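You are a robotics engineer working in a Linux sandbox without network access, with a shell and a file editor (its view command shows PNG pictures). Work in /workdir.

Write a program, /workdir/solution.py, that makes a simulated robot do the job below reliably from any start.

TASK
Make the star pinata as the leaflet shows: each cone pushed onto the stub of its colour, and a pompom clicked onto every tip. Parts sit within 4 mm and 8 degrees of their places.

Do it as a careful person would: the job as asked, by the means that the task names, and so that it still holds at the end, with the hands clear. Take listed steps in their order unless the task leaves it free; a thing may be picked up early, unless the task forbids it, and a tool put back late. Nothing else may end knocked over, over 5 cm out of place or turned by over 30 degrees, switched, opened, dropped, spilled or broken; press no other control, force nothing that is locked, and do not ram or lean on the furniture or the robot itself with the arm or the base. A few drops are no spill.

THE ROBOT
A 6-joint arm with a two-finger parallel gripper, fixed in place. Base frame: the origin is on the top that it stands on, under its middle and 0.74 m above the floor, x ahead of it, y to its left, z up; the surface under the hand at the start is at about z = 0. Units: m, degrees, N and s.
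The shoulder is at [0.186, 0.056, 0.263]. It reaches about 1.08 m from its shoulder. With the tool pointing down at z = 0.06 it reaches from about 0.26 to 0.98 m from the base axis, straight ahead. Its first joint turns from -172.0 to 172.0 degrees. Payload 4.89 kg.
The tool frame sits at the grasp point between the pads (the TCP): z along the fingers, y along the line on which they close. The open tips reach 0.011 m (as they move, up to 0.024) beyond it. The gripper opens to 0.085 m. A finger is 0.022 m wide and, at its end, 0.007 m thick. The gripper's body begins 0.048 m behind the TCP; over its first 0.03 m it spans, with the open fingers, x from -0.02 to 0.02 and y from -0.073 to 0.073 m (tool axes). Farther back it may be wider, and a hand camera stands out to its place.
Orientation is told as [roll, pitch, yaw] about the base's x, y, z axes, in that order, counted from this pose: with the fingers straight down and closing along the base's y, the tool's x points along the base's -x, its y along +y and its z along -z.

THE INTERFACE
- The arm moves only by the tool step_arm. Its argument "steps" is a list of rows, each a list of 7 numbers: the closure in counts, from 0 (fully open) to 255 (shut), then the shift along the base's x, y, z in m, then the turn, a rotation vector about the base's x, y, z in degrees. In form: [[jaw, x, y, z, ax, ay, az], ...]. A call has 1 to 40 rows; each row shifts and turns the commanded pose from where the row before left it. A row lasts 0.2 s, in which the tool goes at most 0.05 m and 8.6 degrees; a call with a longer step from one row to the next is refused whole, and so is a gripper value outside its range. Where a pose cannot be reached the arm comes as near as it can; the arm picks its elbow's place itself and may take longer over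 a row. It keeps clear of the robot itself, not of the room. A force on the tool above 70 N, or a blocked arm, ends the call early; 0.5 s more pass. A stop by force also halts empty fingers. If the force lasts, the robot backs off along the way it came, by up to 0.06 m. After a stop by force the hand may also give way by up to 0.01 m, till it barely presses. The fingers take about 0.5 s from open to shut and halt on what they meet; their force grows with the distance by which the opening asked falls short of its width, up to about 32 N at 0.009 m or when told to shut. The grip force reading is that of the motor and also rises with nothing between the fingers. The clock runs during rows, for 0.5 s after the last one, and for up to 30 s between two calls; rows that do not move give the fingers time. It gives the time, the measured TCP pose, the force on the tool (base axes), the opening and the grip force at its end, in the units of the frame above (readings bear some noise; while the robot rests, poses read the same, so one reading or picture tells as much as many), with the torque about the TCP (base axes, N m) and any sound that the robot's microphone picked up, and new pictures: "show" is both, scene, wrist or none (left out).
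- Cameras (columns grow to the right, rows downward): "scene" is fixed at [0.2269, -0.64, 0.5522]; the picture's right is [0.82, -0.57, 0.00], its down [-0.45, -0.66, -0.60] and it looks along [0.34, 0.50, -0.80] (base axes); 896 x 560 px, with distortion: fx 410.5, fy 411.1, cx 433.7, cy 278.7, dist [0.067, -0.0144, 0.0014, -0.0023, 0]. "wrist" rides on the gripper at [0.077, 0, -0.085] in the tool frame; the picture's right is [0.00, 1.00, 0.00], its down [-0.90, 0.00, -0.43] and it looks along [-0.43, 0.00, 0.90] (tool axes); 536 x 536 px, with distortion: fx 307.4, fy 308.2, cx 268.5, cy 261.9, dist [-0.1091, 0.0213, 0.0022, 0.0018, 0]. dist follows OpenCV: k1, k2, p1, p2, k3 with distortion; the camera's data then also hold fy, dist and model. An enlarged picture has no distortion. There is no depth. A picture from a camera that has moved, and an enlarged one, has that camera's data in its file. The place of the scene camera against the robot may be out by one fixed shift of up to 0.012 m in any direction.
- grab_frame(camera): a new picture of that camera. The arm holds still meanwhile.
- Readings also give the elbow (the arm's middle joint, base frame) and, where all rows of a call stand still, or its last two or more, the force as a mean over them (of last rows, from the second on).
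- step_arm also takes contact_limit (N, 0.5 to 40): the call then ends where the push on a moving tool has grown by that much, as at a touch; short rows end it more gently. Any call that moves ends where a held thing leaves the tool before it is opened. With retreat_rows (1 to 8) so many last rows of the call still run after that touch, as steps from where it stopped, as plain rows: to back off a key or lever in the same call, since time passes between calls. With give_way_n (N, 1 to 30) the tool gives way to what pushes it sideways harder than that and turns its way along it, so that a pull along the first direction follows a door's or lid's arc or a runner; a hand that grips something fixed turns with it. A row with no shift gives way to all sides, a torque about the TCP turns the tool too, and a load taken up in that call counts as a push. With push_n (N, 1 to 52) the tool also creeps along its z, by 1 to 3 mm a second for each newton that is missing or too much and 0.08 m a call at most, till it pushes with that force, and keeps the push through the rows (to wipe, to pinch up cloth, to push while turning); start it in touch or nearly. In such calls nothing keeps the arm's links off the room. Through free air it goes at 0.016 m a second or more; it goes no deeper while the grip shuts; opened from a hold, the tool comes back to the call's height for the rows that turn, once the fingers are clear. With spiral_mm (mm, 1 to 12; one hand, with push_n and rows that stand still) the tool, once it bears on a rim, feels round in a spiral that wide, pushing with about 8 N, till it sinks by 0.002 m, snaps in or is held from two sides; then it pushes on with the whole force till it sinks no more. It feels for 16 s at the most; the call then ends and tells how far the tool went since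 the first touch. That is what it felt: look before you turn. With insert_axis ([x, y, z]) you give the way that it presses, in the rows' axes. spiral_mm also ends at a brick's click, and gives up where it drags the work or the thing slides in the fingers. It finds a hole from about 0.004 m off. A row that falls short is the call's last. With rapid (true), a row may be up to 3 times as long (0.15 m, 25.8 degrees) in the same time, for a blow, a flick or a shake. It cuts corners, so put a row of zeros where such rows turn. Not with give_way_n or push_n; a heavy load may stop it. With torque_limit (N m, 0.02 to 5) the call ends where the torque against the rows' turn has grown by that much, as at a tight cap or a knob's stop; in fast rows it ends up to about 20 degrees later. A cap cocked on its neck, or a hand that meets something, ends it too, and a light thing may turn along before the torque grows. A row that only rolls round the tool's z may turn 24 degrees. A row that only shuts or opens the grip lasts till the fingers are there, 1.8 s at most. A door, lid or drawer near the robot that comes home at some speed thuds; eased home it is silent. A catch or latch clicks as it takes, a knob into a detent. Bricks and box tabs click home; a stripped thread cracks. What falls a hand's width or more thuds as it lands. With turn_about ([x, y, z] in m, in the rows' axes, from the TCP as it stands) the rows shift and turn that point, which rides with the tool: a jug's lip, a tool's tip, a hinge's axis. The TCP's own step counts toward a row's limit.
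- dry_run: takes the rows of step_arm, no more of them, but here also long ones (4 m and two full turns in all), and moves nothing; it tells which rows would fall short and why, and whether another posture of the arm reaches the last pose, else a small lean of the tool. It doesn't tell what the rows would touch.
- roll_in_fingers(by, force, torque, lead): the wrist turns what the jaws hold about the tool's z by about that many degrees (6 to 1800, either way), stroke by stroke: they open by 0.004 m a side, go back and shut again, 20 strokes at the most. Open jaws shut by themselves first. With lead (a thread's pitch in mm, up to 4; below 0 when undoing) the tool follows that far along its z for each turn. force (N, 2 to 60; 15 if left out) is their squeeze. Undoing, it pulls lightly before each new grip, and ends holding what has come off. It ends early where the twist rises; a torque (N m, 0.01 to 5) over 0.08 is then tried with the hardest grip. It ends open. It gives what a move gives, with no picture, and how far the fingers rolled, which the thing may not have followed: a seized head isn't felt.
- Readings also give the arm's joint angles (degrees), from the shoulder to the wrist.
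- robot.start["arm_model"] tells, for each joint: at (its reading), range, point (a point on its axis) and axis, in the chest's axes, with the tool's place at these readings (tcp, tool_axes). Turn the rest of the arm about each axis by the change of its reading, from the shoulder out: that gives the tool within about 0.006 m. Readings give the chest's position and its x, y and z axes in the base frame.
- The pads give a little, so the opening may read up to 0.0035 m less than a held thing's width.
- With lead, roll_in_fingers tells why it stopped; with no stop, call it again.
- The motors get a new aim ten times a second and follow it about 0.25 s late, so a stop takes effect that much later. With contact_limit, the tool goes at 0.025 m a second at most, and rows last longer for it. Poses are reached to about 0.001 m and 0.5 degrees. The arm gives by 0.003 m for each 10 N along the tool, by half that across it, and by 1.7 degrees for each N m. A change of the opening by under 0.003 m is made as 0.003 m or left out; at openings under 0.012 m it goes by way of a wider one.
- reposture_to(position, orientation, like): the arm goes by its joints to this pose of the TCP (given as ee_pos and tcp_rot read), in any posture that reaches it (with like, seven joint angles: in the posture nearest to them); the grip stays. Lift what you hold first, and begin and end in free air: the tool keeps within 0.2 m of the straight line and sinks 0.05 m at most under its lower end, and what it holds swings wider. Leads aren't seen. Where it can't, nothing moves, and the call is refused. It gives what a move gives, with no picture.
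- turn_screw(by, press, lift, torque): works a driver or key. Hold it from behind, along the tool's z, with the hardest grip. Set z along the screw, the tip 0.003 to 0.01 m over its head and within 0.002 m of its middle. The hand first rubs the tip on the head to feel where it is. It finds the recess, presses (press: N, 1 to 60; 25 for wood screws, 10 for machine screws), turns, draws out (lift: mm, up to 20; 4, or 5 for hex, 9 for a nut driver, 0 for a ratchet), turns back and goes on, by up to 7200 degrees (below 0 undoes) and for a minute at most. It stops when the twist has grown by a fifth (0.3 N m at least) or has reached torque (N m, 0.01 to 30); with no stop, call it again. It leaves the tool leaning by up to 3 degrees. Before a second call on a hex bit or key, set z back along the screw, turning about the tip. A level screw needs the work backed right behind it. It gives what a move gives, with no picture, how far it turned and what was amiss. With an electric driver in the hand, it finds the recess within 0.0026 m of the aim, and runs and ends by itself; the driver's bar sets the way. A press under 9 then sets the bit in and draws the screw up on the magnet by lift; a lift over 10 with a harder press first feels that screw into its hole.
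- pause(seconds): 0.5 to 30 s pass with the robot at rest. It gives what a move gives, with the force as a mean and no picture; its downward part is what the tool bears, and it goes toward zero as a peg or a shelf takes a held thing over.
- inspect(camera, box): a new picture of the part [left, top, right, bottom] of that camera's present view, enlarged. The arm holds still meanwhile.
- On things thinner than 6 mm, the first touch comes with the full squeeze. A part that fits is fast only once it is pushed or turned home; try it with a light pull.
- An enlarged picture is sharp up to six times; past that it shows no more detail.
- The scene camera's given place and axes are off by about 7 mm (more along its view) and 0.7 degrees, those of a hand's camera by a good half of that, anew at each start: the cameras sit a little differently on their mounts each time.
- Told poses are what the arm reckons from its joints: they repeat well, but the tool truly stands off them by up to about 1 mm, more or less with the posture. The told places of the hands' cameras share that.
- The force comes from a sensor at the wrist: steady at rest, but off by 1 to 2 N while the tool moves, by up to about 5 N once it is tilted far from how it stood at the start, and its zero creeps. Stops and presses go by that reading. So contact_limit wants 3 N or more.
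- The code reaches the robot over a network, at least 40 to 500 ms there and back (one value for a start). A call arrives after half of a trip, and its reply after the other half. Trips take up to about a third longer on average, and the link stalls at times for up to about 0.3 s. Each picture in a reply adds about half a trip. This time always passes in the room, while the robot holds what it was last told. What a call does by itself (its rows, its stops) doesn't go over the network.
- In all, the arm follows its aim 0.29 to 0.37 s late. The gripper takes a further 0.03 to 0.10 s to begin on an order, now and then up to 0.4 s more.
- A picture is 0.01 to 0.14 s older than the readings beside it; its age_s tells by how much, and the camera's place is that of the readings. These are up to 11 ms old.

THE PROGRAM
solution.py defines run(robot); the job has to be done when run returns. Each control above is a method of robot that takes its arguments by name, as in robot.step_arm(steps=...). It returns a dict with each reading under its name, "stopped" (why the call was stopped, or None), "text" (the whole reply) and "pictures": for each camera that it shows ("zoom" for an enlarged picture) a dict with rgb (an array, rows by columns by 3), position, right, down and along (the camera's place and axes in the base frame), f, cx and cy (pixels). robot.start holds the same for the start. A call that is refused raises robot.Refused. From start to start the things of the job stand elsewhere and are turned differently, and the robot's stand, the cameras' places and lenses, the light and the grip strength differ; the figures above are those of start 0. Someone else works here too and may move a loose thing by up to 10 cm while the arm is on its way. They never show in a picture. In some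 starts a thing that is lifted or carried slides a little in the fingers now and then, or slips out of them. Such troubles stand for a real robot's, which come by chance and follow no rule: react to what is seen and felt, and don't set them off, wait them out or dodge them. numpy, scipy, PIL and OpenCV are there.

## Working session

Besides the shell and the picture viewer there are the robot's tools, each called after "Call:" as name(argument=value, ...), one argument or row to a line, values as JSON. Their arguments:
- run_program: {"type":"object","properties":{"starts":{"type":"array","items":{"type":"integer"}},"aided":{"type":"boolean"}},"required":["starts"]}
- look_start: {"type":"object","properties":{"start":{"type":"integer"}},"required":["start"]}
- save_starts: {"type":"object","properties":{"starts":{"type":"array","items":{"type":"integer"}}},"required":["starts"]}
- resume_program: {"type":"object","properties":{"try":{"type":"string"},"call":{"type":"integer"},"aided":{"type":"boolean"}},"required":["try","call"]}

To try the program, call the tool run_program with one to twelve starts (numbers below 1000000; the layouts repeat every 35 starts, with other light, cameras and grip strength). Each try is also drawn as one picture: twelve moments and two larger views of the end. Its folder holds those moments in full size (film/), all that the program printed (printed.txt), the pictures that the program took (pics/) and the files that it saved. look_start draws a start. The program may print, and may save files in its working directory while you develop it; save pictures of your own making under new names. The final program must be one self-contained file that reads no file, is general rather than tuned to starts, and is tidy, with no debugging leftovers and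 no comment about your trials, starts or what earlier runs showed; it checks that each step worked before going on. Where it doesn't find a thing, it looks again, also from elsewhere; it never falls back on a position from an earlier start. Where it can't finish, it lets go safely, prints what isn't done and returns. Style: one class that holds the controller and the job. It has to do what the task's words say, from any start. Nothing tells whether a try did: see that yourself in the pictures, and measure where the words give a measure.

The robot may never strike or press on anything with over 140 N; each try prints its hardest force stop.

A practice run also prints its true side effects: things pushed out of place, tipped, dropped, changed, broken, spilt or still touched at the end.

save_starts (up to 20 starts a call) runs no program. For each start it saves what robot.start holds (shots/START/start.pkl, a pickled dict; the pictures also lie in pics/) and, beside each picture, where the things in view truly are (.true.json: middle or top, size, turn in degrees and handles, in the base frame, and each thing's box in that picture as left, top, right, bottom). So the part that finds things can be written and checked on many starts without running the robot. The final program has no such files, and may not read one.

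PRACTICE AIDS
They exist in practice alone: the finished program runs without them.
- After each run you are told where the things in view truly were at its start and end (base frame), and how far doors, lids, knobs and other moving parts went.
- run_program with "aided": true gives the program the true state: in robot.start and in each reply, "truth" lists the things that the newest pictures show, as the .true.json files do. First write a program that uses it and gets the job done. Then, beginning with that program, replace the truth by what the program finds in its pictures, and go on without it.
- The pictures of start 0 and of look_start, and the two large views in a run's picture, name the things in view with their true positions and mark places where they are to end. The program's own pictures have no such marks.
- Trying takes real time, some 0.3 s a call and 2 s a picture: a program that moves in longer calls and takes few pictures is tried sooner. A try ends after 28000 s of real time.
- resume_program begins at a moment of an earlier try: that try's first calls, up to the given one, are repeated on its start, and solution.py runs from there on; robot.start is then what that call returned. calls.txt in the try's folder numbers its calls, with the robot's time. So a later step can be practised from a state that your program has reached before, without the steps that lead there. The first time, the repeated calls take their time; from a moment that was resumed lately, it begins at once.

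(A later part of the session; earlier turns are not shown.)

```bash
cd /workdir && cat src/c_motion.py src/d_plan.py
```

```text
class Setback(Exception):
    """A step did not work out; it can be tried again."""


class Pinata:
    """The controller and the job."""

    def __init__(self, robot):
        self.robot, self.reading = robot, robot.start
        self.aim, self.opening = (self.tcp, self.axes), self.reading["gripper_width"]
        self.lens = robot.start["pictures"]["wrist"]
        self.mount, self.table = np.zeros(6), 130 * TABLE_TINT
        self.ball = self.leaflet = self.held = self.target = self.lost = None
        self.loose, self.ground, self.calibrated = [], [], False
        self.fitted, self.clicked, self.pressed = set(), set(), set()
        self.overshoot, self.setbacks, self.sounds = 0.006, 0, ""
        self.random = np.random.default_rng(0)

    # ------------------------------------------------------------------ the room

    def obstacles(self, skip=None):
        return kit_spheres(self.ball, self.fitted, self.loose, skip)

    def clearance(self, q, opening, obstacles, load=None):
        """The least gap between the robot and the room for joint angles (n, 6); NaN counts as a clash.

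        The fingers have to work close to things: they get an allowance, and count as clear of the table
        unless they all but touch it."""
        q = np.atleast_2d(q)
        gaps = np.full(len(q), -1.0)
        hand = hand_spheres(opening)
        fingers = np.flatnonzero(hand[:, 2] > -0.042)
        carried = np.zeros((0, 4)) if load is None else load
        hand = np.vstack([hand, carried])
        valid = np.flatnonzero(~np.isnan(q).any(1))
        for chunk in np.array_split(valid, len(valid) // 200 + 1):
            if not len(chunk):
                continue
            side, elbow, wrist, link, tcp, axes = arm_frames(q[chunk])
            bend = wrist + WRIST_SIDE * side
            arm = [(SHOULDER + 0.14 * side, 0.08), (elbow + 0.13 * side, 0.075), (elbow + 0.02 * side, 0.07)]
            arm += [(SHOULDER + 0.138 * side + t * (elbow - SHOULDER), 0.062) for t in np.linspace(0.2, 0.9, 8)]
            upper = len(arm)
            arm += [(elbow + 0.007 * side + t * (wrist - elbow), 0.05) for t in np.linspace(0.2, 0.9, 7)]
            outer = len(arm) - 3
            arm += [(wrist + t * side, 0.049) for t in (-0.018, 0.02, 0.06)]
            arm += [(bend + t * link, 0.048) for t in (-0.022, 0.01, 0.05)]
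            arm += [(tcp - t * axes[..., 2], 0.047) for t in (0.264, 0.235, 0.2, 0.17)]
            points = np.concatenate([np.stack([p for p, _ in arm], 1),
                                     tcp[:, None] + hand[:, :3] @ axes.transpose(0, 2, 1)], 1)
            radii = np.concatenate([[r for _, r in arm], hand[:, 3]])
            squares = ((points ** 2).sum(-1)[..., None] + (obstacles[:, :3] ** 2).sum(-1)
                       - 2 * points @ obstacles[:, :3].T)
            gap = (np.sqrt(np.maximum(squares, 0)) - obstacles[:, 3]).min(-1)
            low = len(arm) + fingers
            gap[:, low] += 0.008
            paper = leaflet_distance(self.leaflet, points)
            paper[:, 0], paper[:, 3:5] = 1.0, paper[:, 3:5] + (0.025, 0.012)
            gap = np.minimum(gap, paper) - radii
            height = points[..., 2] - radii
            height[:, low] = np.where(height[:, low] > 0.0005, 1.0, height[:, low] - 0.0005)
            height[:, len(radii) - len(carried):] = 1.0
            gap = np.minimum(gap, height)
            pole = np.linalg.norm(points[..., :2] - POLE, axis=-1) - 0.045 - radii
            gap = np.minimum(gap, pole + 0.005)
            far = points[:, outer:]
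            column = np.maximum(np.linalg.norm(far[..., :2] - SHOULDER[:2], axis=-1) - 0.087, far[..., 2] - 0.345)
            pedestal = np.maximum(np.linalg.norm(far[..., :2], axis=-1) - 0.125, far[..., 2] - 0.08)
            own = np.minimum.reduce([box_distance(far - PLATE_MIDDLE, PLATE_HALF), column, pedestal])
            inner = np.linalg.norm(far[:, 3:, None] - points[:, None, :upper], axis=-1) - radii[:upper] - 0.007
            own[:, 3:] = np.minimum(own[:, 3:], inner.min(-1))
            forearm = (np.linalg.norm(points[:, len(arm):, None] - points[:, None, upper:upper + 7], axis=-1)
                       - radii[upper:upper + 7])
            own[:, len(arm) - outer:] = np.minimum(own[:, len(arm) - outer:], forearm.min(-1))
            gap[:, outer:] = np.minimum(gap[:, outer:], own - radii[outer:])
            gaps[chunk] = gap.min(1)
        return gaps

    # ------------------------------------------------------------------ moving

    @property
    def tcp(self):
        return np.array(self.reading["ee_pos"], float)

    @property
    def axes(self):
        return Rotation.from_euler("xyz", self.reading["tcp_rot"], degrees=True).as_matrix() @ TOOL_DOWN

    @property
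    def joints(self):
        return np.delete(np.array(self.reading["joint angles"], float), 2)

    def load(self):
        """Spheres in the tool frame that cover what the fingers hold."""
        return None if self.held is None else part_spheres(self.held.kind, self.held.base, self.held.axis)

    def fingers_hold(self, kind):
        return self.reading["grip_force"] > 1.2 and -0.004 < self.reading["gripper_width"] - GRIPS[kind].width < 0.003

    def note(self, reading):
        """Takes in a reply, and with it the sounds and whether the fingers still hold their part."""
        self.reading = reading
        self.sounds += str(reading.get("heard", ""))
        if self.held and not self.fingers_hold(self.held.kind):
            kind, self.held, self.lost, self.aim = self.held.kind, None, self.tcp, (self.tcp, self.axes)
            raise Setback(f"the {kind} has slipped from the fingers")

    def send(self, rows, **options):
        """Runs rows of (shift, turn). Returns whether all of them ran to their end."""
        jaw = int(np.clip(round(255 * (1 - self.opening / FULL_OPENING)), 0, 255))
        for first in range(0, len(rows), 40):
            batch = np.array(rows[first:first + 40], float)
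            self.note(self.robot.step_arm(steps=[[jaw, *row] for row in batch.tolist()], **options))
            for row in batch:
                self.aim = (self.aim[0] + row[:3], Rotation.from_rotvec(row[3:], degrees=True).as_matrix() @ self.aim[1])
            if self.reading["stopped"] or any(words in self.reading["text"] for words in CUT_SHORT):
                self.aim = (self.tcp, self.axes)
                return False
        return True

    @staticmethod
    def rows_through(poses, pace, swing):
        """Rows that lead through tool poses, at most pace (m) and swing (degrees) a row."""
        rows = []
        for (p0, r0), (p1, r1) in zip(poses, poses[1:]):
            shift, twist = p1 - p0, turn_between(r0, r1)
            count = int(max(1, np.ceil(np.linalg.norm(shift) / pace), np.ceil(np.linalg.norm(twist) / swing)))
            rows += [np.concatenate([shift, twist]) / count] * count
        return rows

    def glide(self, tcp, axes=None, pace=0.015, **options):
        """Moves the tool along a straight line."""
        goal = (np.asarray(tcp, float), self.aim[1] if axes is None else axes)
        return self.send(self.rows_through([self.aim, goal], pace, 6.0), **options)

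    def settle(self, tcp, axes):
        """Moves along a straight line, then takes out what the joints' friction leaves of the way."""
        arrived = self.glide(tcp, axes)
        for _ in range(4):
            if not arrived or np.linalg.norm(tcp - self.tcp) < 0.0004:
                break
            arrived = self.glide(self.aim[0] + 0.8 * (tcp - self.tcp))
        if not arrived:
            raise Setback("the hand was stopped on its way in")

    def set_fingers(self, opening):
        self.opening = opening
        self.send([np.zeros(6)])

    def rest(self):
        """Lets the arm come to rest. Returns the force on the tool."""
        self.note(self.robot.pause(seconds=0.5))
        return np.array(self.reading["wrist_force"], float)

    @staticmethod
    def between(q0, q1, spacing=1.5):
        weights = np.array([1.0, 1.0, 0.8, 0.5, 0.5, 0.2])
        count = int(np.ceil(np.linalg.norm((q1 - q0) * weights) / spacing))
        return np.linspace(q0, q1, max(count, 1) + 1)

    def find_path(self, start, goal, opening, load, margin=0.025):
        """Joint waypoints that keep the margin from the room, but for what the two ends lack of it."""
        obstacles = self.obstacles()
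        ends = np.array([start, goal])
        end_gaps = self.clearance(ends, opening, obstacles, load)
        end_places = arm_frames(ends)[4]

        def free(q0, q1):
            q = self.between(q0, q1)
            places = arm_frames(q)[4]
            away = np.linalg.norm(places[:, None] - end_places, axis=-1)
            needed = np.minimum(margin, (end_gaps - 0.003 + 0.15 * away).min(1))
            floor = np.minimum(0.07, (end_places[:, 2] - 0.003 + 0.1 * away).min(1))
            return bool((places[:, 2] >= floor).all()
                        and (self.clearance(q[::4], opening, obstacles, load) >= needed[::4]).all()
                        and (self.clearance(q, opening, obstacles, load) >= needed).all())

        if free(start, goal):
            return [start, goal]
        trees = [[(start, None)], [(goal, None)]]
        for tree in trees:
            _, _, _, _, tcp, axes = arm_frames(tree[0][0])
            for rise in (0.05, 0.1, 0.16, 0.24):
                for back in (0.0, 0.06):
                    q = joint_angles(tcp + rise * UP - back * axes[:, 2], axes)
                    if not np.isnan(q).any() and free(tree[0][0], q):
                        tree.append((q, 0))
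        pairs = sorted(((i, j) for i in range(len(trees[0])) for j in range(len(trees[1]))), key=sum)
        link = next(((i, j) for i, j in pairs if free(trees[0][i][0], trees[1][j][0])), None)
        low, high = np.maximum(ends.min(0) - 45, JOINT_MIN), np.minimum(ends.max(0) + 45, JOINT_MAX)
        for _ in range(1200):
            if link:
                break
            q = self.random.uniform(low, high)
            if not -80 < q[1] + q[2] - q[3] < 80 or self.clearance(q, opening, obstacles, load)[0] < margin:
                continue
            joined = []
            for tree in trees:
                nearest = np.argsort([np.abs(node - q)[:5].sum() for node, _ in tree])[:3]
                parent = next((int(i) for i in nearest if free(tree[i][0], q)), None)
                if parent is not None:
                    tree.append((q, parent))
                    joined.append(len(tree) - 1)
            link = joined if len(joined) == 2 else None
        if not link:
            return None
        halves = []
        for tree, index in zip(trees, link):
            halves.append([])
            while index is not None:
                halves[-1].append(tree[index][0])
                index = tree[index][1]
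        path = halves[0][::-1] + halves[1]
        for _ in range(25):
            if len(path) < 3:
                break
            i, j = sorted(self.random.choice(len(path) - 1, 2, replace=False))
            a, b = (path[k] + self.random.random() * (path[k + 1] - path[k]) for k in (i, j))
            if free(a, b):
                path = path[:i + 1] + [a, b] + path[j + 1:]
        kept = [0]
        while kept[-1] < len(path) - 1:
            kept.append(next((j for j in range(len(path) - 1, kept[-1] + 1, -1) if free(path[kept[-1]], path[j])),
                             kept[-1] + 1))
        return [path[k] for k in kept]

    def travel(self, tcp, axes):
        """Takes the tool to a pose round all known obstacles."""
        goal = joint_angles(tcp, axes)
        if np.isnan(goal).any():
            raise Setback("a pose is out of reach")
        opening, load = max(self.opening, self.reading["gripper_width"]), self.load()
        path = (self.find_path(self.joints, goal, opening, load)
                or self.find_path(self.joints, goal, opening, load, margin=0.01))
        if path is None:
            raise Setback("there is no free way for the arm")
        self.aim = (self.tcp, self.axes)
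        poses = [self.aim]
        for q0, q1 in zip(path, path[1:]):
            q = self.between(q0, q1, spacing=0.25)
            _, _, _, _, places, frames = arm_frames(q)
            pace = np.interp(self.clearance(q[::4], opening, self.obstacles(), load), [0.01, 0.08], [0.014, 0.04])
            pace = np.repeat(pace, 4)[:len(q) - 1]
            swing = np.degrees(Rotation.from_matrix(frames[1:] @ frames[:-1].transpose(0, 2, 1)).magnitude())
            cost = np.maximum.reduce([np.linalg.norm(np.diff(places, axis=0), axis=1) / pace, swing / 7.0,
                                      np.abs(np.diff(q, axis=0)).max(1) / 8.0])
            total = np.concatenate([[0.0], np.cumsum(cost)])
            marks = np.linspace(0, total[-1], int(np.ceil(total[-1])) + 1)[1:]
            for t in np.interp(marks, total, np.linspace(0, 1, len(q))):
                poses.append(tuple(arm_frames(q0 + t * (q1 - q0))[4:]))
        if not self.send(self.rows_through(poses + [(tcp, axes)], 0.048, 8.4)):
            raise Setback("the arm was stopped on its way")


    # ------------------------------------------------------------------ choosing poses

    def ways(self, held, base, axis, moves, obstacles):
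        """Tool poses that bring something in the tool frame to a place, with their least clearance over some moves.

        A move is a shift along the axis, a shift back along the fingers, and the opening."""
        tcp, axes = poses_for(held, base, axis)
        gaps = np.ones(len(tcp))
        for out, back, opening in moves:
            open_ways = gaps > 0
            q = joint_angles(tcp + out * axis - back * axes[..., 2], axes)[open_ways]
            gaps[open_ways] = np.minimum(gaps[open_ways], self.clearance(q, opening, obstacles))
        return Record(tcp=tcp, axes=axes, gaps=gaps)

    def ways_to_pick(self, held, part, obstacles):
        grip = GRIPS[part.kind]
        moves = [(0, 0, grip.width)] + [(0, back, grip.open) for back in (0, 0.03, 0.06)]
        return self.ways(held, part.base, part.axis, moves, obstacles)

    def ways_to_fit(self, held, stub, ball, obstacles):
        grip, seat = GRIPS[held.kind], seat_of(ball, held.kind, stub)
        moves = [(-seat.depth, back, grip.open) for back in (0, 0.04)] + [(out, 0, grip.width) for out in (0.005, 0.03)]
        return self.ways(held, seat.end, seat.axis, moves, obstacles)

    def ways_to_click(self, stub, ball, obstacles):
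        """Tool poses in which the shut fingers touch the top of a pompom, with room to press or tap it."""
        pompom = star_part(ball, "pompom", stub)
        top = pompom.base + POMPOM_LENGTH * pompom.axis
        if stub == "pink":
            return self.ways(FINGER_TIPS, top, pompom.axis, [(out, 0, 0.0) for out in (-0.005, 0.03)], obstacles)
        moves = [(out, 0, 0.0) for out in (TAP_SWING, 0.03, -0.03)]
        return joined([self.ways(back, top, pompom.axis, moves, obstacles) for back in FINGER_BACKS])

    def ways_to_shift(self, goal):
        """Tool poses in which the fingers can take the ball to a goal: on its top stub as long as that is bare,
        else astride a side cone."""
        ball, options = self.ball, []
        if self.top_is_bare():
            opening = GRIPS["ball"].open
            holds = [(holding("ball", lean), "pink", ball.centre + COLLAR_TOP * UP, UP) for lean in GRIPS["ball"].leans]
        else:
            opening, cones = ASTRIDE_OPENING, [star_part(ball, "cone", stub) for stub in STUB_BEARING]
            holds = [(holding("cone", 80), cone.stub, cone.base + 0.047 * cone.axis, cone.axis) for cone in cones]
        for held, stub, base, axis in holds:
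            ways = self.ways(held, base, axis, [(0, back, opening) for back in (0.03, 0.06)], self.obstacles(skip=stub))
            ways.gaps[np.abs(ways.axes[:, 2, 1]) > 0.3] = -1.0
            former = joint_angles(ways.tcp, ways.axes)
            for place, back in [(place, 0.0) for place in places_between(ball, goal)] + [(goal, 0.04)]:
                tcp, axes = carried(ways.tcp - back * ways.axes[..., 2], ways.axes, ball, place)
                q = joint_angles(tcp, axes)
                q[(ways.gaps <= 0) | ~(np.abs(q - former).max(1) < 45)] = np.nan
                obstacles, former = kit_spheres(place, self.fitted, self.loose, stub), q
                ways.gaps = np.minimum(ways.gaps, self.clearance(q, opening, obstacles))
            options.append(ways)
        return joined(options)

    def best_way(self, ways, least=TIGHT):
        """The pose with room to spare, an upright hand and little travel; after setbacks, not always the same."""
        if ways.gaps.max() < least:
            raise Setback("there is no room for the hand")
        q = np.nan_to_num(joint_angles(ways.tcp, ways.axes))
        merit = (np.minimum(ways.gaps, 0.035) - 0.02 * ways.axes[:, 2, 2] - 1e-5 * np.abs(q - self.joints).sum(1)
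                 + self.random.normal(0, 0.002 * min(self.setbacks, 3), len(q)))
        best = np.argmax(np.where(ways.gaps >= least, merit, -np.inf))
        return ways.tcp[best], ways.axes[best]

    def steps_left(self):
        """The leaflet's steps, each without what is done. A pompom that is yet to click comes before all else."""
        left = [[(kind, stub) for kind, stub in step
                 if (kind, stub) not in self.fitted or (kind == "pompom" and stub not in self.clicked)] for step in STEPS]
        return [[entry for entry in step if entry in self.fitted] or step for step in left if step]

    def top_is_bare(self):
        return ("rosette", "pink") not in self.fitted

    def parts_for(self, kind, stub):
        return [part for part in self.loose if (part.kind, part.colour) == (kind, PART_COLOUR.get(kind, stub))]

    def room_to_pick(self, part, obstacles):
        return most_room(self.ways_to_pick(holding(part.kind, lean), part, obstacles) for lean in GRIPS[part.kind].leans)

    def room_to_fit(self, kind, stub, ball, obstacles):
        """The clearance that the hand has to put a part on the ball and, if it is a pompom, to click it."""
        room = most_room([self.ways_to_click(stub, ball, obstacles)]) if kind == "pompom" else ROOMY
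        if room < 0 or (kind, stub) in self.fitted:
            return room
        return min(room, most_room(self.ways_to_fit(holding(kind, lean), stub, ball, obstacles)
                                   for lean in GRIPS[kind].leans[:3]))

    def room_now(self, ball, hopeless=0.0):
        """The clearance that the hand would have in the easiest work of the present step, were the ball here."""
        best = hopeless
        for kind, stub in self.steps_left()[0]:
            parts = self.parts_for(kind, stub) if (kind, stub) not in self.fitted else []
            room = self.room_to_fit(kind, stub, ball, kit_spheres(ball, self.fitted, self.loose, stub))
            if parts and room > best:
                room = min(room, max(self.room_to_pick(part, kit_spheres(ball, self.fitted, self.loose, part))
                                     for part in parts))
            best = max(best, room)
            if best >= ROOMY:
                break
        return best

    def room_ahead(self, ball, hopeless=0.0):
        """The least clearance that the hand would have in all the work that is left, were the ball here."""
        whole, arms = {entry for step in STEPS for entry in step}, {("cone", stub) for stub in STUB_BEARING}
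        left = [entry for step in self.steps_left() for entry in step]

        def rooms():
            for kind, stub in sorted(left, key=lambda entry: (entry[0] != "pompom", -outwardness(ball, entry[1]))):
                drift = (kind == "pompom") * TAP_DRIFT * stub_end(ball, stub)[1] * (1, 1, 0)
                place = Record(centre=ball.centre + drift, bearing=ball.bearing)
                yield self.room_to_fit(kind, stub, place, kit_spheres(place, whole if kind == "pompom" else arms, [], stub))
            for part in self.loose:
                if np.linalg.norm(part.spot - ball.centre[:2]) < 0.2:
                    yield self.room_to_pick(part, kit_spheres(ball, arms, []))

        least = ROOMY
        for room in rooms():
            least = min(least, room)
            if least <= hopeless:
                break
        return least

    def gap_round(self, ball):
        """The least gap that the ball, with what is on it, would have here to the other things."""
        own, others = kit_spheres(ball, self.fitted, [])[1:], kit_spheres(None, set(), self.loose)
        gaps = (np.linalg.norm(own[:, None, :3] - others[:, :3], axis=-1) - others[:, 3]).min(1)
        return (np.minimum(gaps, leaflet_distance(self.leaflet, own[:, :3])) - own[:, 3]).min()

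    def best_place(self, goals, room_at, least):
        """The first goal for the ball that is roomy, else the one with the most room beyond the least.

        Returns it with the ways to take the ball there, or None."""
        best, needed = None, min(0.008, self.gap_round(self.ball) - 0.002)
        for goal in goals:
            if all(self.gap_round(place) > needed for place in places_between(self.ball, goal)[::-1]):
                room = room_at(goal, least)
                ways = self.ways_to_shift(goal) if room > least else None
                if ways and ways.gaps.max() >= TIGHT / 2:
                    best, least = (goal, ways), room + 0.002
                    if room >= ROOMY:
                        break
        return best

    def choose(self, step):
        """The stub of a step, the loose part and the grip that leave the most room to pick and to fit.

        Where no grip serves for both, it is one to pick with; the part then has to be taken anew elsewhere."""
        kind, options = step[0][0], []
        stubs = [stub for _, stub in step if self.room_to_fit(kind, stub, self.ball, self.obstacles(stub)) >= TIGHT]
        for rank, lean in enumerate(GRIPS[kind].leans):
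            held, picks = holding(kind, lean), {}
            for stub in stubs:
                room = self.ways_to_fit(held, stub, self.ball, self.obstacles(stub)).gaps.max()
                for part in self.parts_for(kind, stub):
                    if id(part) not in picks:
                        picks[id(part)] = self.ways_to_pick(held, part, self.obstacles(part)).gaps.max()
                    if picks[id(part)] >= TIGHT:
                        merit = min(room if room >= TIGHT else picks[id(part)] - 9, picks[id(part)], 0.016)
                        options.append((merit - 0.002 * rank + 0.001 * part.score, stub, part, held))
            if options and max(option[0] for option in options) > ROOMY - 0.002 * rank:
                break
        if not options:
            raise Setback(f"no {kind} can be reached")
        return max(options, key=lambda option: option[0])[1:]
```

```bash
cd /workdir && cat src/e_look.py
```

```text
    # ------------------------------------------------------------------ looking

    def picture(self, point=None, radius=0.0):
        """A view through the wrist camera, enlarged round a point if one is given."""
        self.rest()
        lens, size = self.lens, self.lens["rgb"].shape[0]
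        matrix = np.array([[lens["f"], 0, lens["cx"]], [0, lens["fy"], lens["cy"]], [0, 0, 1]], float)
        distortion = np.array(lens["dist"], float)
        if point is None:
            shot = self.robot.grab_frame(camera="wrist")["pictures"]["wrist"]
            f = 0.92 * lens["f"]
            straight = np.array([[f, 0, lens["cx"]], [0, f, lens["cy"]], [0, 0, 1]], float)
            rgb = cv2.undistort(shot["rgb"], matrix, distortion, None, straight)
            blind = grow(cv2.undistort(np.full((size, size), 255, np.uint8), matrix, distortion, None, straight) < 255, 1)
        else:
            up, right, ahead = (self.axes.T @ (point - self.tcp) - CAMERA_PLACE) @ turn("y", -CAMERA_TILT)
            local = np.array([[right, -up, max(ahead, 0.02)]])
            pixel = cv2.projectPoints(local, np.zeros(3), np.zeros(3), matrix, distortion)[0].ravel()
            half = int(np.clip(radius * lens["f"] / local[0, 2], size / 12 + 1, size / 2 - 1))
            x, y = (int(value) for value in np.clip(pixel, half, size - half))
            shot = self.robot.inspect(camera="wrist", box=[x - half, y - half, x + half, y + half])["pictures"]["zoom"]
            f, rgb = shot["f"], shot["rgb"]
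            blind = np.zeros(rgb.shape[:2], bool)
        view = remounted(Record(rgb=rgb, f=f, centre=np.array([shot["cx"], shot["cy"]]), tool=(self.tcp, self.axes),
                                told=(np.array(shot["position"], float),
                                      np.column_stack([shot["right"], shot["down"], shot["along"]]))), self.mount)
        view.hand = blind | hidden_by_hand(view, self.reading["gripper_width"], 0.004 if point is None else 0.0015)
        view.blind = view.hand | (grow(silhouette(view, self.held_piece()), 0.02 * f) if self.held else False)
        view.table = table_colour(rgb, view.blind, self.table)
        if point is None:
            self.table = view.table
        smooth = cv2.GaussianBlur(rgb.astype(np.float32), (0, 0), 0.7)
        view.masks, view.hue = colour_masks(smooth, view.table)
        view.tone = np.sqrt(smooth)
        return view

    def go_and_look(self, point, distance, bearings=(0,), tilts=(0,), rolls=range(0, 360, 20)):
        """Brings the camera to a distance from a point, seen from one of the bearings and tilts from the vertical."""
        b, t, r = (grid.ravel() for grid in np.meshgrid(bearings, tilts, rolls))
        squint = turn("x", 24 if self.held else 0) @ turn("y", CAMERA_TILT - 10)  # past the fingers and their part
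        axes = turn("z", b) @ turn("y", t) @ turn("z", r - b) @ squint @ TOOL_DOWN
        tcp = point + distance * direction(b, 90 - t) - axes @ CAMERA_PLACE
        q = joint_angles(tcp, axes)
        gaps = self.clearance(q, self.opening, self.obstacles(), self.load())
        if gaps.max() < 0.02:
            return False
        cost = np.abs(np.nan_to_num(q) - self.joints).sum(1) + 20 * t + self.random.normal(0, 15 * self.setbacks, len(q))
        best = np.argmin(np.where(gaps >= 0.02, cost, np.inf))
        try:
            self.travel(tcp[best], axes[best])
        except Setback:
            return False
        return True

    def look_down_on(self, point, distance):
        """Brings the camera over a point, or as nearly over it as the arm can."""
        for farther, tilts in ((0.0, (0,)), (0.0, (10, 20, 30)), (0.12, (0, 15, 30, 45))):
            if self.go_and_look(point, distance + farther, range(0, 360, 45) if any(tilts) else (0,), tilts):
                return
        raise Setback("the camera cannot get a view")

    def furniture(self):
        """The pieces that are no part of the kit."""
        return [piece("plate", None, PLATE_MIDDLE, np.eye(3))] + (plain(leaflet_pieces(self.leaflet)) if self.leaflet else [])

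    def surroundings(self):
        """All that may hide a loose part."""
        return self.furniture() + (plain(ball_pieces(self.ball, self.fitted)) if self.ball else [])

    def wanted(self):
        """The (kind, colour) of each part that is still to be fitted."""
        return [(kind, PART_COLOUR.get(kind, stub)) for step in STEPS for kind, stub in step
                if (kind, stub) not in self.fitted]

    def missing(self):
        """The (kind, colour) of each wanted part whose place is not known."""
        return list((Counter(self.wanted()) - Counter((part.kind, part.colour) for part in self.loose)).elements())

    def inland(self, spots):
        """How far spots lie within the part of the table that things have been seen to stand on."""
        if not self.ground:
            return np.full(len(spots), -np.inf)
        hull = cv2.convexHull(1000 * np.array(self.ground, np.float32))
        return np.array([cv2.pointPolygonTest(hull, 1000 * spot[:2], True) for spot in spots]) / 1000

    def take_stock(self, view):
        """Brings the list of loose parts up to date with a picture."""
        others = self.surroundings()
        hidden = view.blind | np.any([silhouette(view, solid) for solid in others], 0)
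        self.loose = [part for part in self.loose if not gone(view, part, hidden)]
        for part in find_parts(view, sorted(set(self.wanted())), others):
            if part.posture != "upright" and self.inland([part.spot])[0] < -0.1:
                continue
            part.range, part.time = np.linalg.norm(part.base - view.eye), self.reading["time"]
            same = [old for old in self.loose if np.linalg.norm(old.spot - part.spot)
                    < 0.85 * (RESTING[old.kind][1] + RESTING[part.kind][1])]
            if not same or part.score - part.range > max(old.score - old.range for old in same) - 0.1:
                self.loose = [old for old in self.loose if not any(old is other for other in same)] + [part]

    def survey(self, enough, distance, start=None):
        """Looks the table over, outward from a point or from the middle of what is known, until enough() says so."""
        grid = np.mgrid[-1:1:distance / 2, -1:1:distance / 2].reshape(2, -1).T + self.random.uniform(0, distance / 2, 2)
        spots = [SHOULDER * (1, 1, 0) + (*spot, 0) for spot in grid
                 if 0.28 < np.linalg.norm(spot) < 0.98 and abs(bearing_of(spot)) < 150]
        views = []
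        while spots and not (views and enough(views)):
            known = np.array([part.base for part in self.loose] + [self.ball.centre if self.ball else self.tcp]) * (1, 1, 0)
            middle = known.mean(0) if start is None else start
            costs = [np.linalg.norm(spot - middle) if not self.ball or max(
                self.inland([spot])[0], -np.linalg.norm(known - spot, axis=1).min()) > -0.4 * distance else np.inf
                for spot in spots]
            if min(costs) == np.inf:
                break
            if self.go_and_look(spots.pop(int(np.argmin(costs))), distance, range(0, 360, 45), (0, 12, 24)):
                views.append(self.picture())
                views[-1].ball = find_ball(views[-1], self.fitted, self.furniture())
                if views[-1].ball and not (self.ball and np.linalg.norm(views[-1].ball.centre - self.ball.centre) < 0.025):
                    self.ball = views[-1].ball
                self.take_stock(views[-1])
        return views

    def look_round(self):
        """Looks for the leaflet without swinging the arm round, as the shoulder might brush it."""
        self.glide(self.tcp + max(0.0, 0.42 - self.tcp[2]) * UP, pace=0.03)
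        views, swivel = [], self.joints[0]
        for pan in (55, 90, 125):
            self.travel(*arm_frames([swivel, -15, 85, 65, pan, 0])[4:])
            views.append(self.picture())
            self.ball = self.ball or find_ball(views[-1], self.fitted, self.furniture())
        return self.ball and find_leaflet(views, self.ball, self.surroundings())

    def ease_aside(self, leaflet):
        """Slides the leaflet by its top edge just out of the shoulder's sweep, by 0.04 m at the most."""
        board = turn("z", leaflet.bearing) @ frame_along(direction(90, LEAFLET_LEAN), (1, 0, 0))
        edge = leaflet.foot + LEAFLET_HEIGHT * board[:, 2]
        side = np.sign((edge - SHOULDER) @ board[:, 0])
        outward = side * board[:, 0]
        for share in np.linspace(0, 1, 6):
            twist = turn("z", -7 * side * share)
            far_corner = edge + (LEAFLET_WIDTH / 2 + 0.03 * share) * outward
            if np.linalg.norm(far_corner - LEAFLET_WIDTH * twist @ outward - SHOULDER) > SHOULDER_SWEEP:
                break
        if not share:
            return
        axes = frame_along(-board[:, 2], -outward)
        self.leaflet, self.opening = leaflet, 0.05
        try:
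            self.travel(edge - 0.07 * axes[:, 2], axes)
            self.settle(edge, axes)
            self.set_fingers(0.0)
            self.glide(far_corner - LEAFLET_WIDTH / 2 * twist @ outward, twist @ axes, pace=0.003, contact_limit=25.0)
        finally:
            self.leaflet = None
            self.let_go(0.05)
            self.glide(self.aim[0] + 0.1 * UP)

    def find_room(self):
        """Finds the ball, the leaflet and the parts."""
        def all_found(views):
            return (len(views) >= 5 and self.ball and not self.missing()
                    and find_leaflet(views, self.ball, self.surroundings()))

        leaflet = not self.setbacks and self.look_round()
        if leaflet and leaflet.share > 0.45:
            self.ease_aside(leaflet)
        self.opening = FULL_OPENING
        views = self.survey(all_found, 0.62)
        leaflet = self.ball and find_leaflet(views[:8], self.ball, self.surroundings())
        for side in (-50, 50) if leaflet else ():
            if self.go_and_look(leaflet.foot + turn("z", leaflet.bearing) @ (0, 0.07, 0.13), 0.5,
                                leaflet.bearing - 90 + np.array([0.4, 0.7, 1, 1.5]) * side, (25, 35, 45)):
                views.append(self.picture())
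        leaflet = leaflet and find_leaflet(views[-2:], self.ball, self.surroundings())
        if not leaflet or leaflet.share < 0.35 - 0.05 * self.setbacks:
            raise Setback("the ball or the leaflet is not to be seen")
        self.leaflet, self.loose = leaflet, [part for part in self.loose if leaflet_distance(leaflet, part.base) > 0.005]
        corners = self.leaflet.foot + [(-0.2, 0, 0), (0.2, 0, 0), (0, 0.15, 0)] @ turn("z", self.leaflet.bearing).T
        self.ground = [point[:2] for point in (*corners, *(self.ball.centre + 0.053 * direction(range(0, 360, 30))))]
        for part in sorted(self.loose, key=lambda part: np.linalg.norm(part.base - self.ball.centre)):
            if part.posture == "upright" and self.inland([part.spot])[0] > -0.25:
                self.ground += [part.spot + step[:2] for step in 0.02 * direction(range(0, 360, 90))]

    def calibrate(self):
        """Learns from pictures of the ball how the camera sits on its mount."""
        self.look_at_ball()
        views, facing = [], bearing_of(self.ball.centre - SHOULDER)
        for distance, bearing, tilt, roll, aside in MOUNT_VIEWS:
            spread = np.array([0, 20, -20, 40, -40])
            if self.go_and_look(self.ball.centre + aside * direction(facing + roll + 90), distance,
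                                facing + bearing + spread, (tilt, tilt + 8), facing + roll + spread):
                views.append(self.picture(self.ball.centre, 0.1))
        if len(views) < 5:
            raise Setback("the ball cannot be seen from enough sides")
        mount, ball, _ = fit_mount(views, self.ball, self.furniture())
        if min(refit_ball([remounted(view, mount)], ball, self.fitted, [], (0.003, 0.0015))[1] for view in views) < 0.5:
            raise Setback("the pictures of the ball disagree")
        self.mount, self.ball, self.calibrated = mount, ball, True

    def look_at_ball(self):
        """Measures the ball from above, and the loose parts round it."""
        for _ in range(3):
            self.look_down_on(self.ball.centre, 0.52 if self.fitted else 0.44)
            view, former = self.picture(), self.ball
            self.ball = find_ball(view, self.fitted, self.furniture()) or former
            if self.ball is former:
                self.survey(lambda views: views[-1].ball, 0.5, former.centre)
            elif np.linalg.norm(self.ball.centre - former.centre) < 0.04:
                close = self.picture(self.ball.centre, 0.19 if self.fitted else 0.1)
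                self.ball, _ = refit_ball([close], self.ball, self.fitted, self.furniture(), (0.004, 0.002, 0.0015))
                self.take_stock(view)
                return close
        raise Setback("the ball is not to be seen")
```

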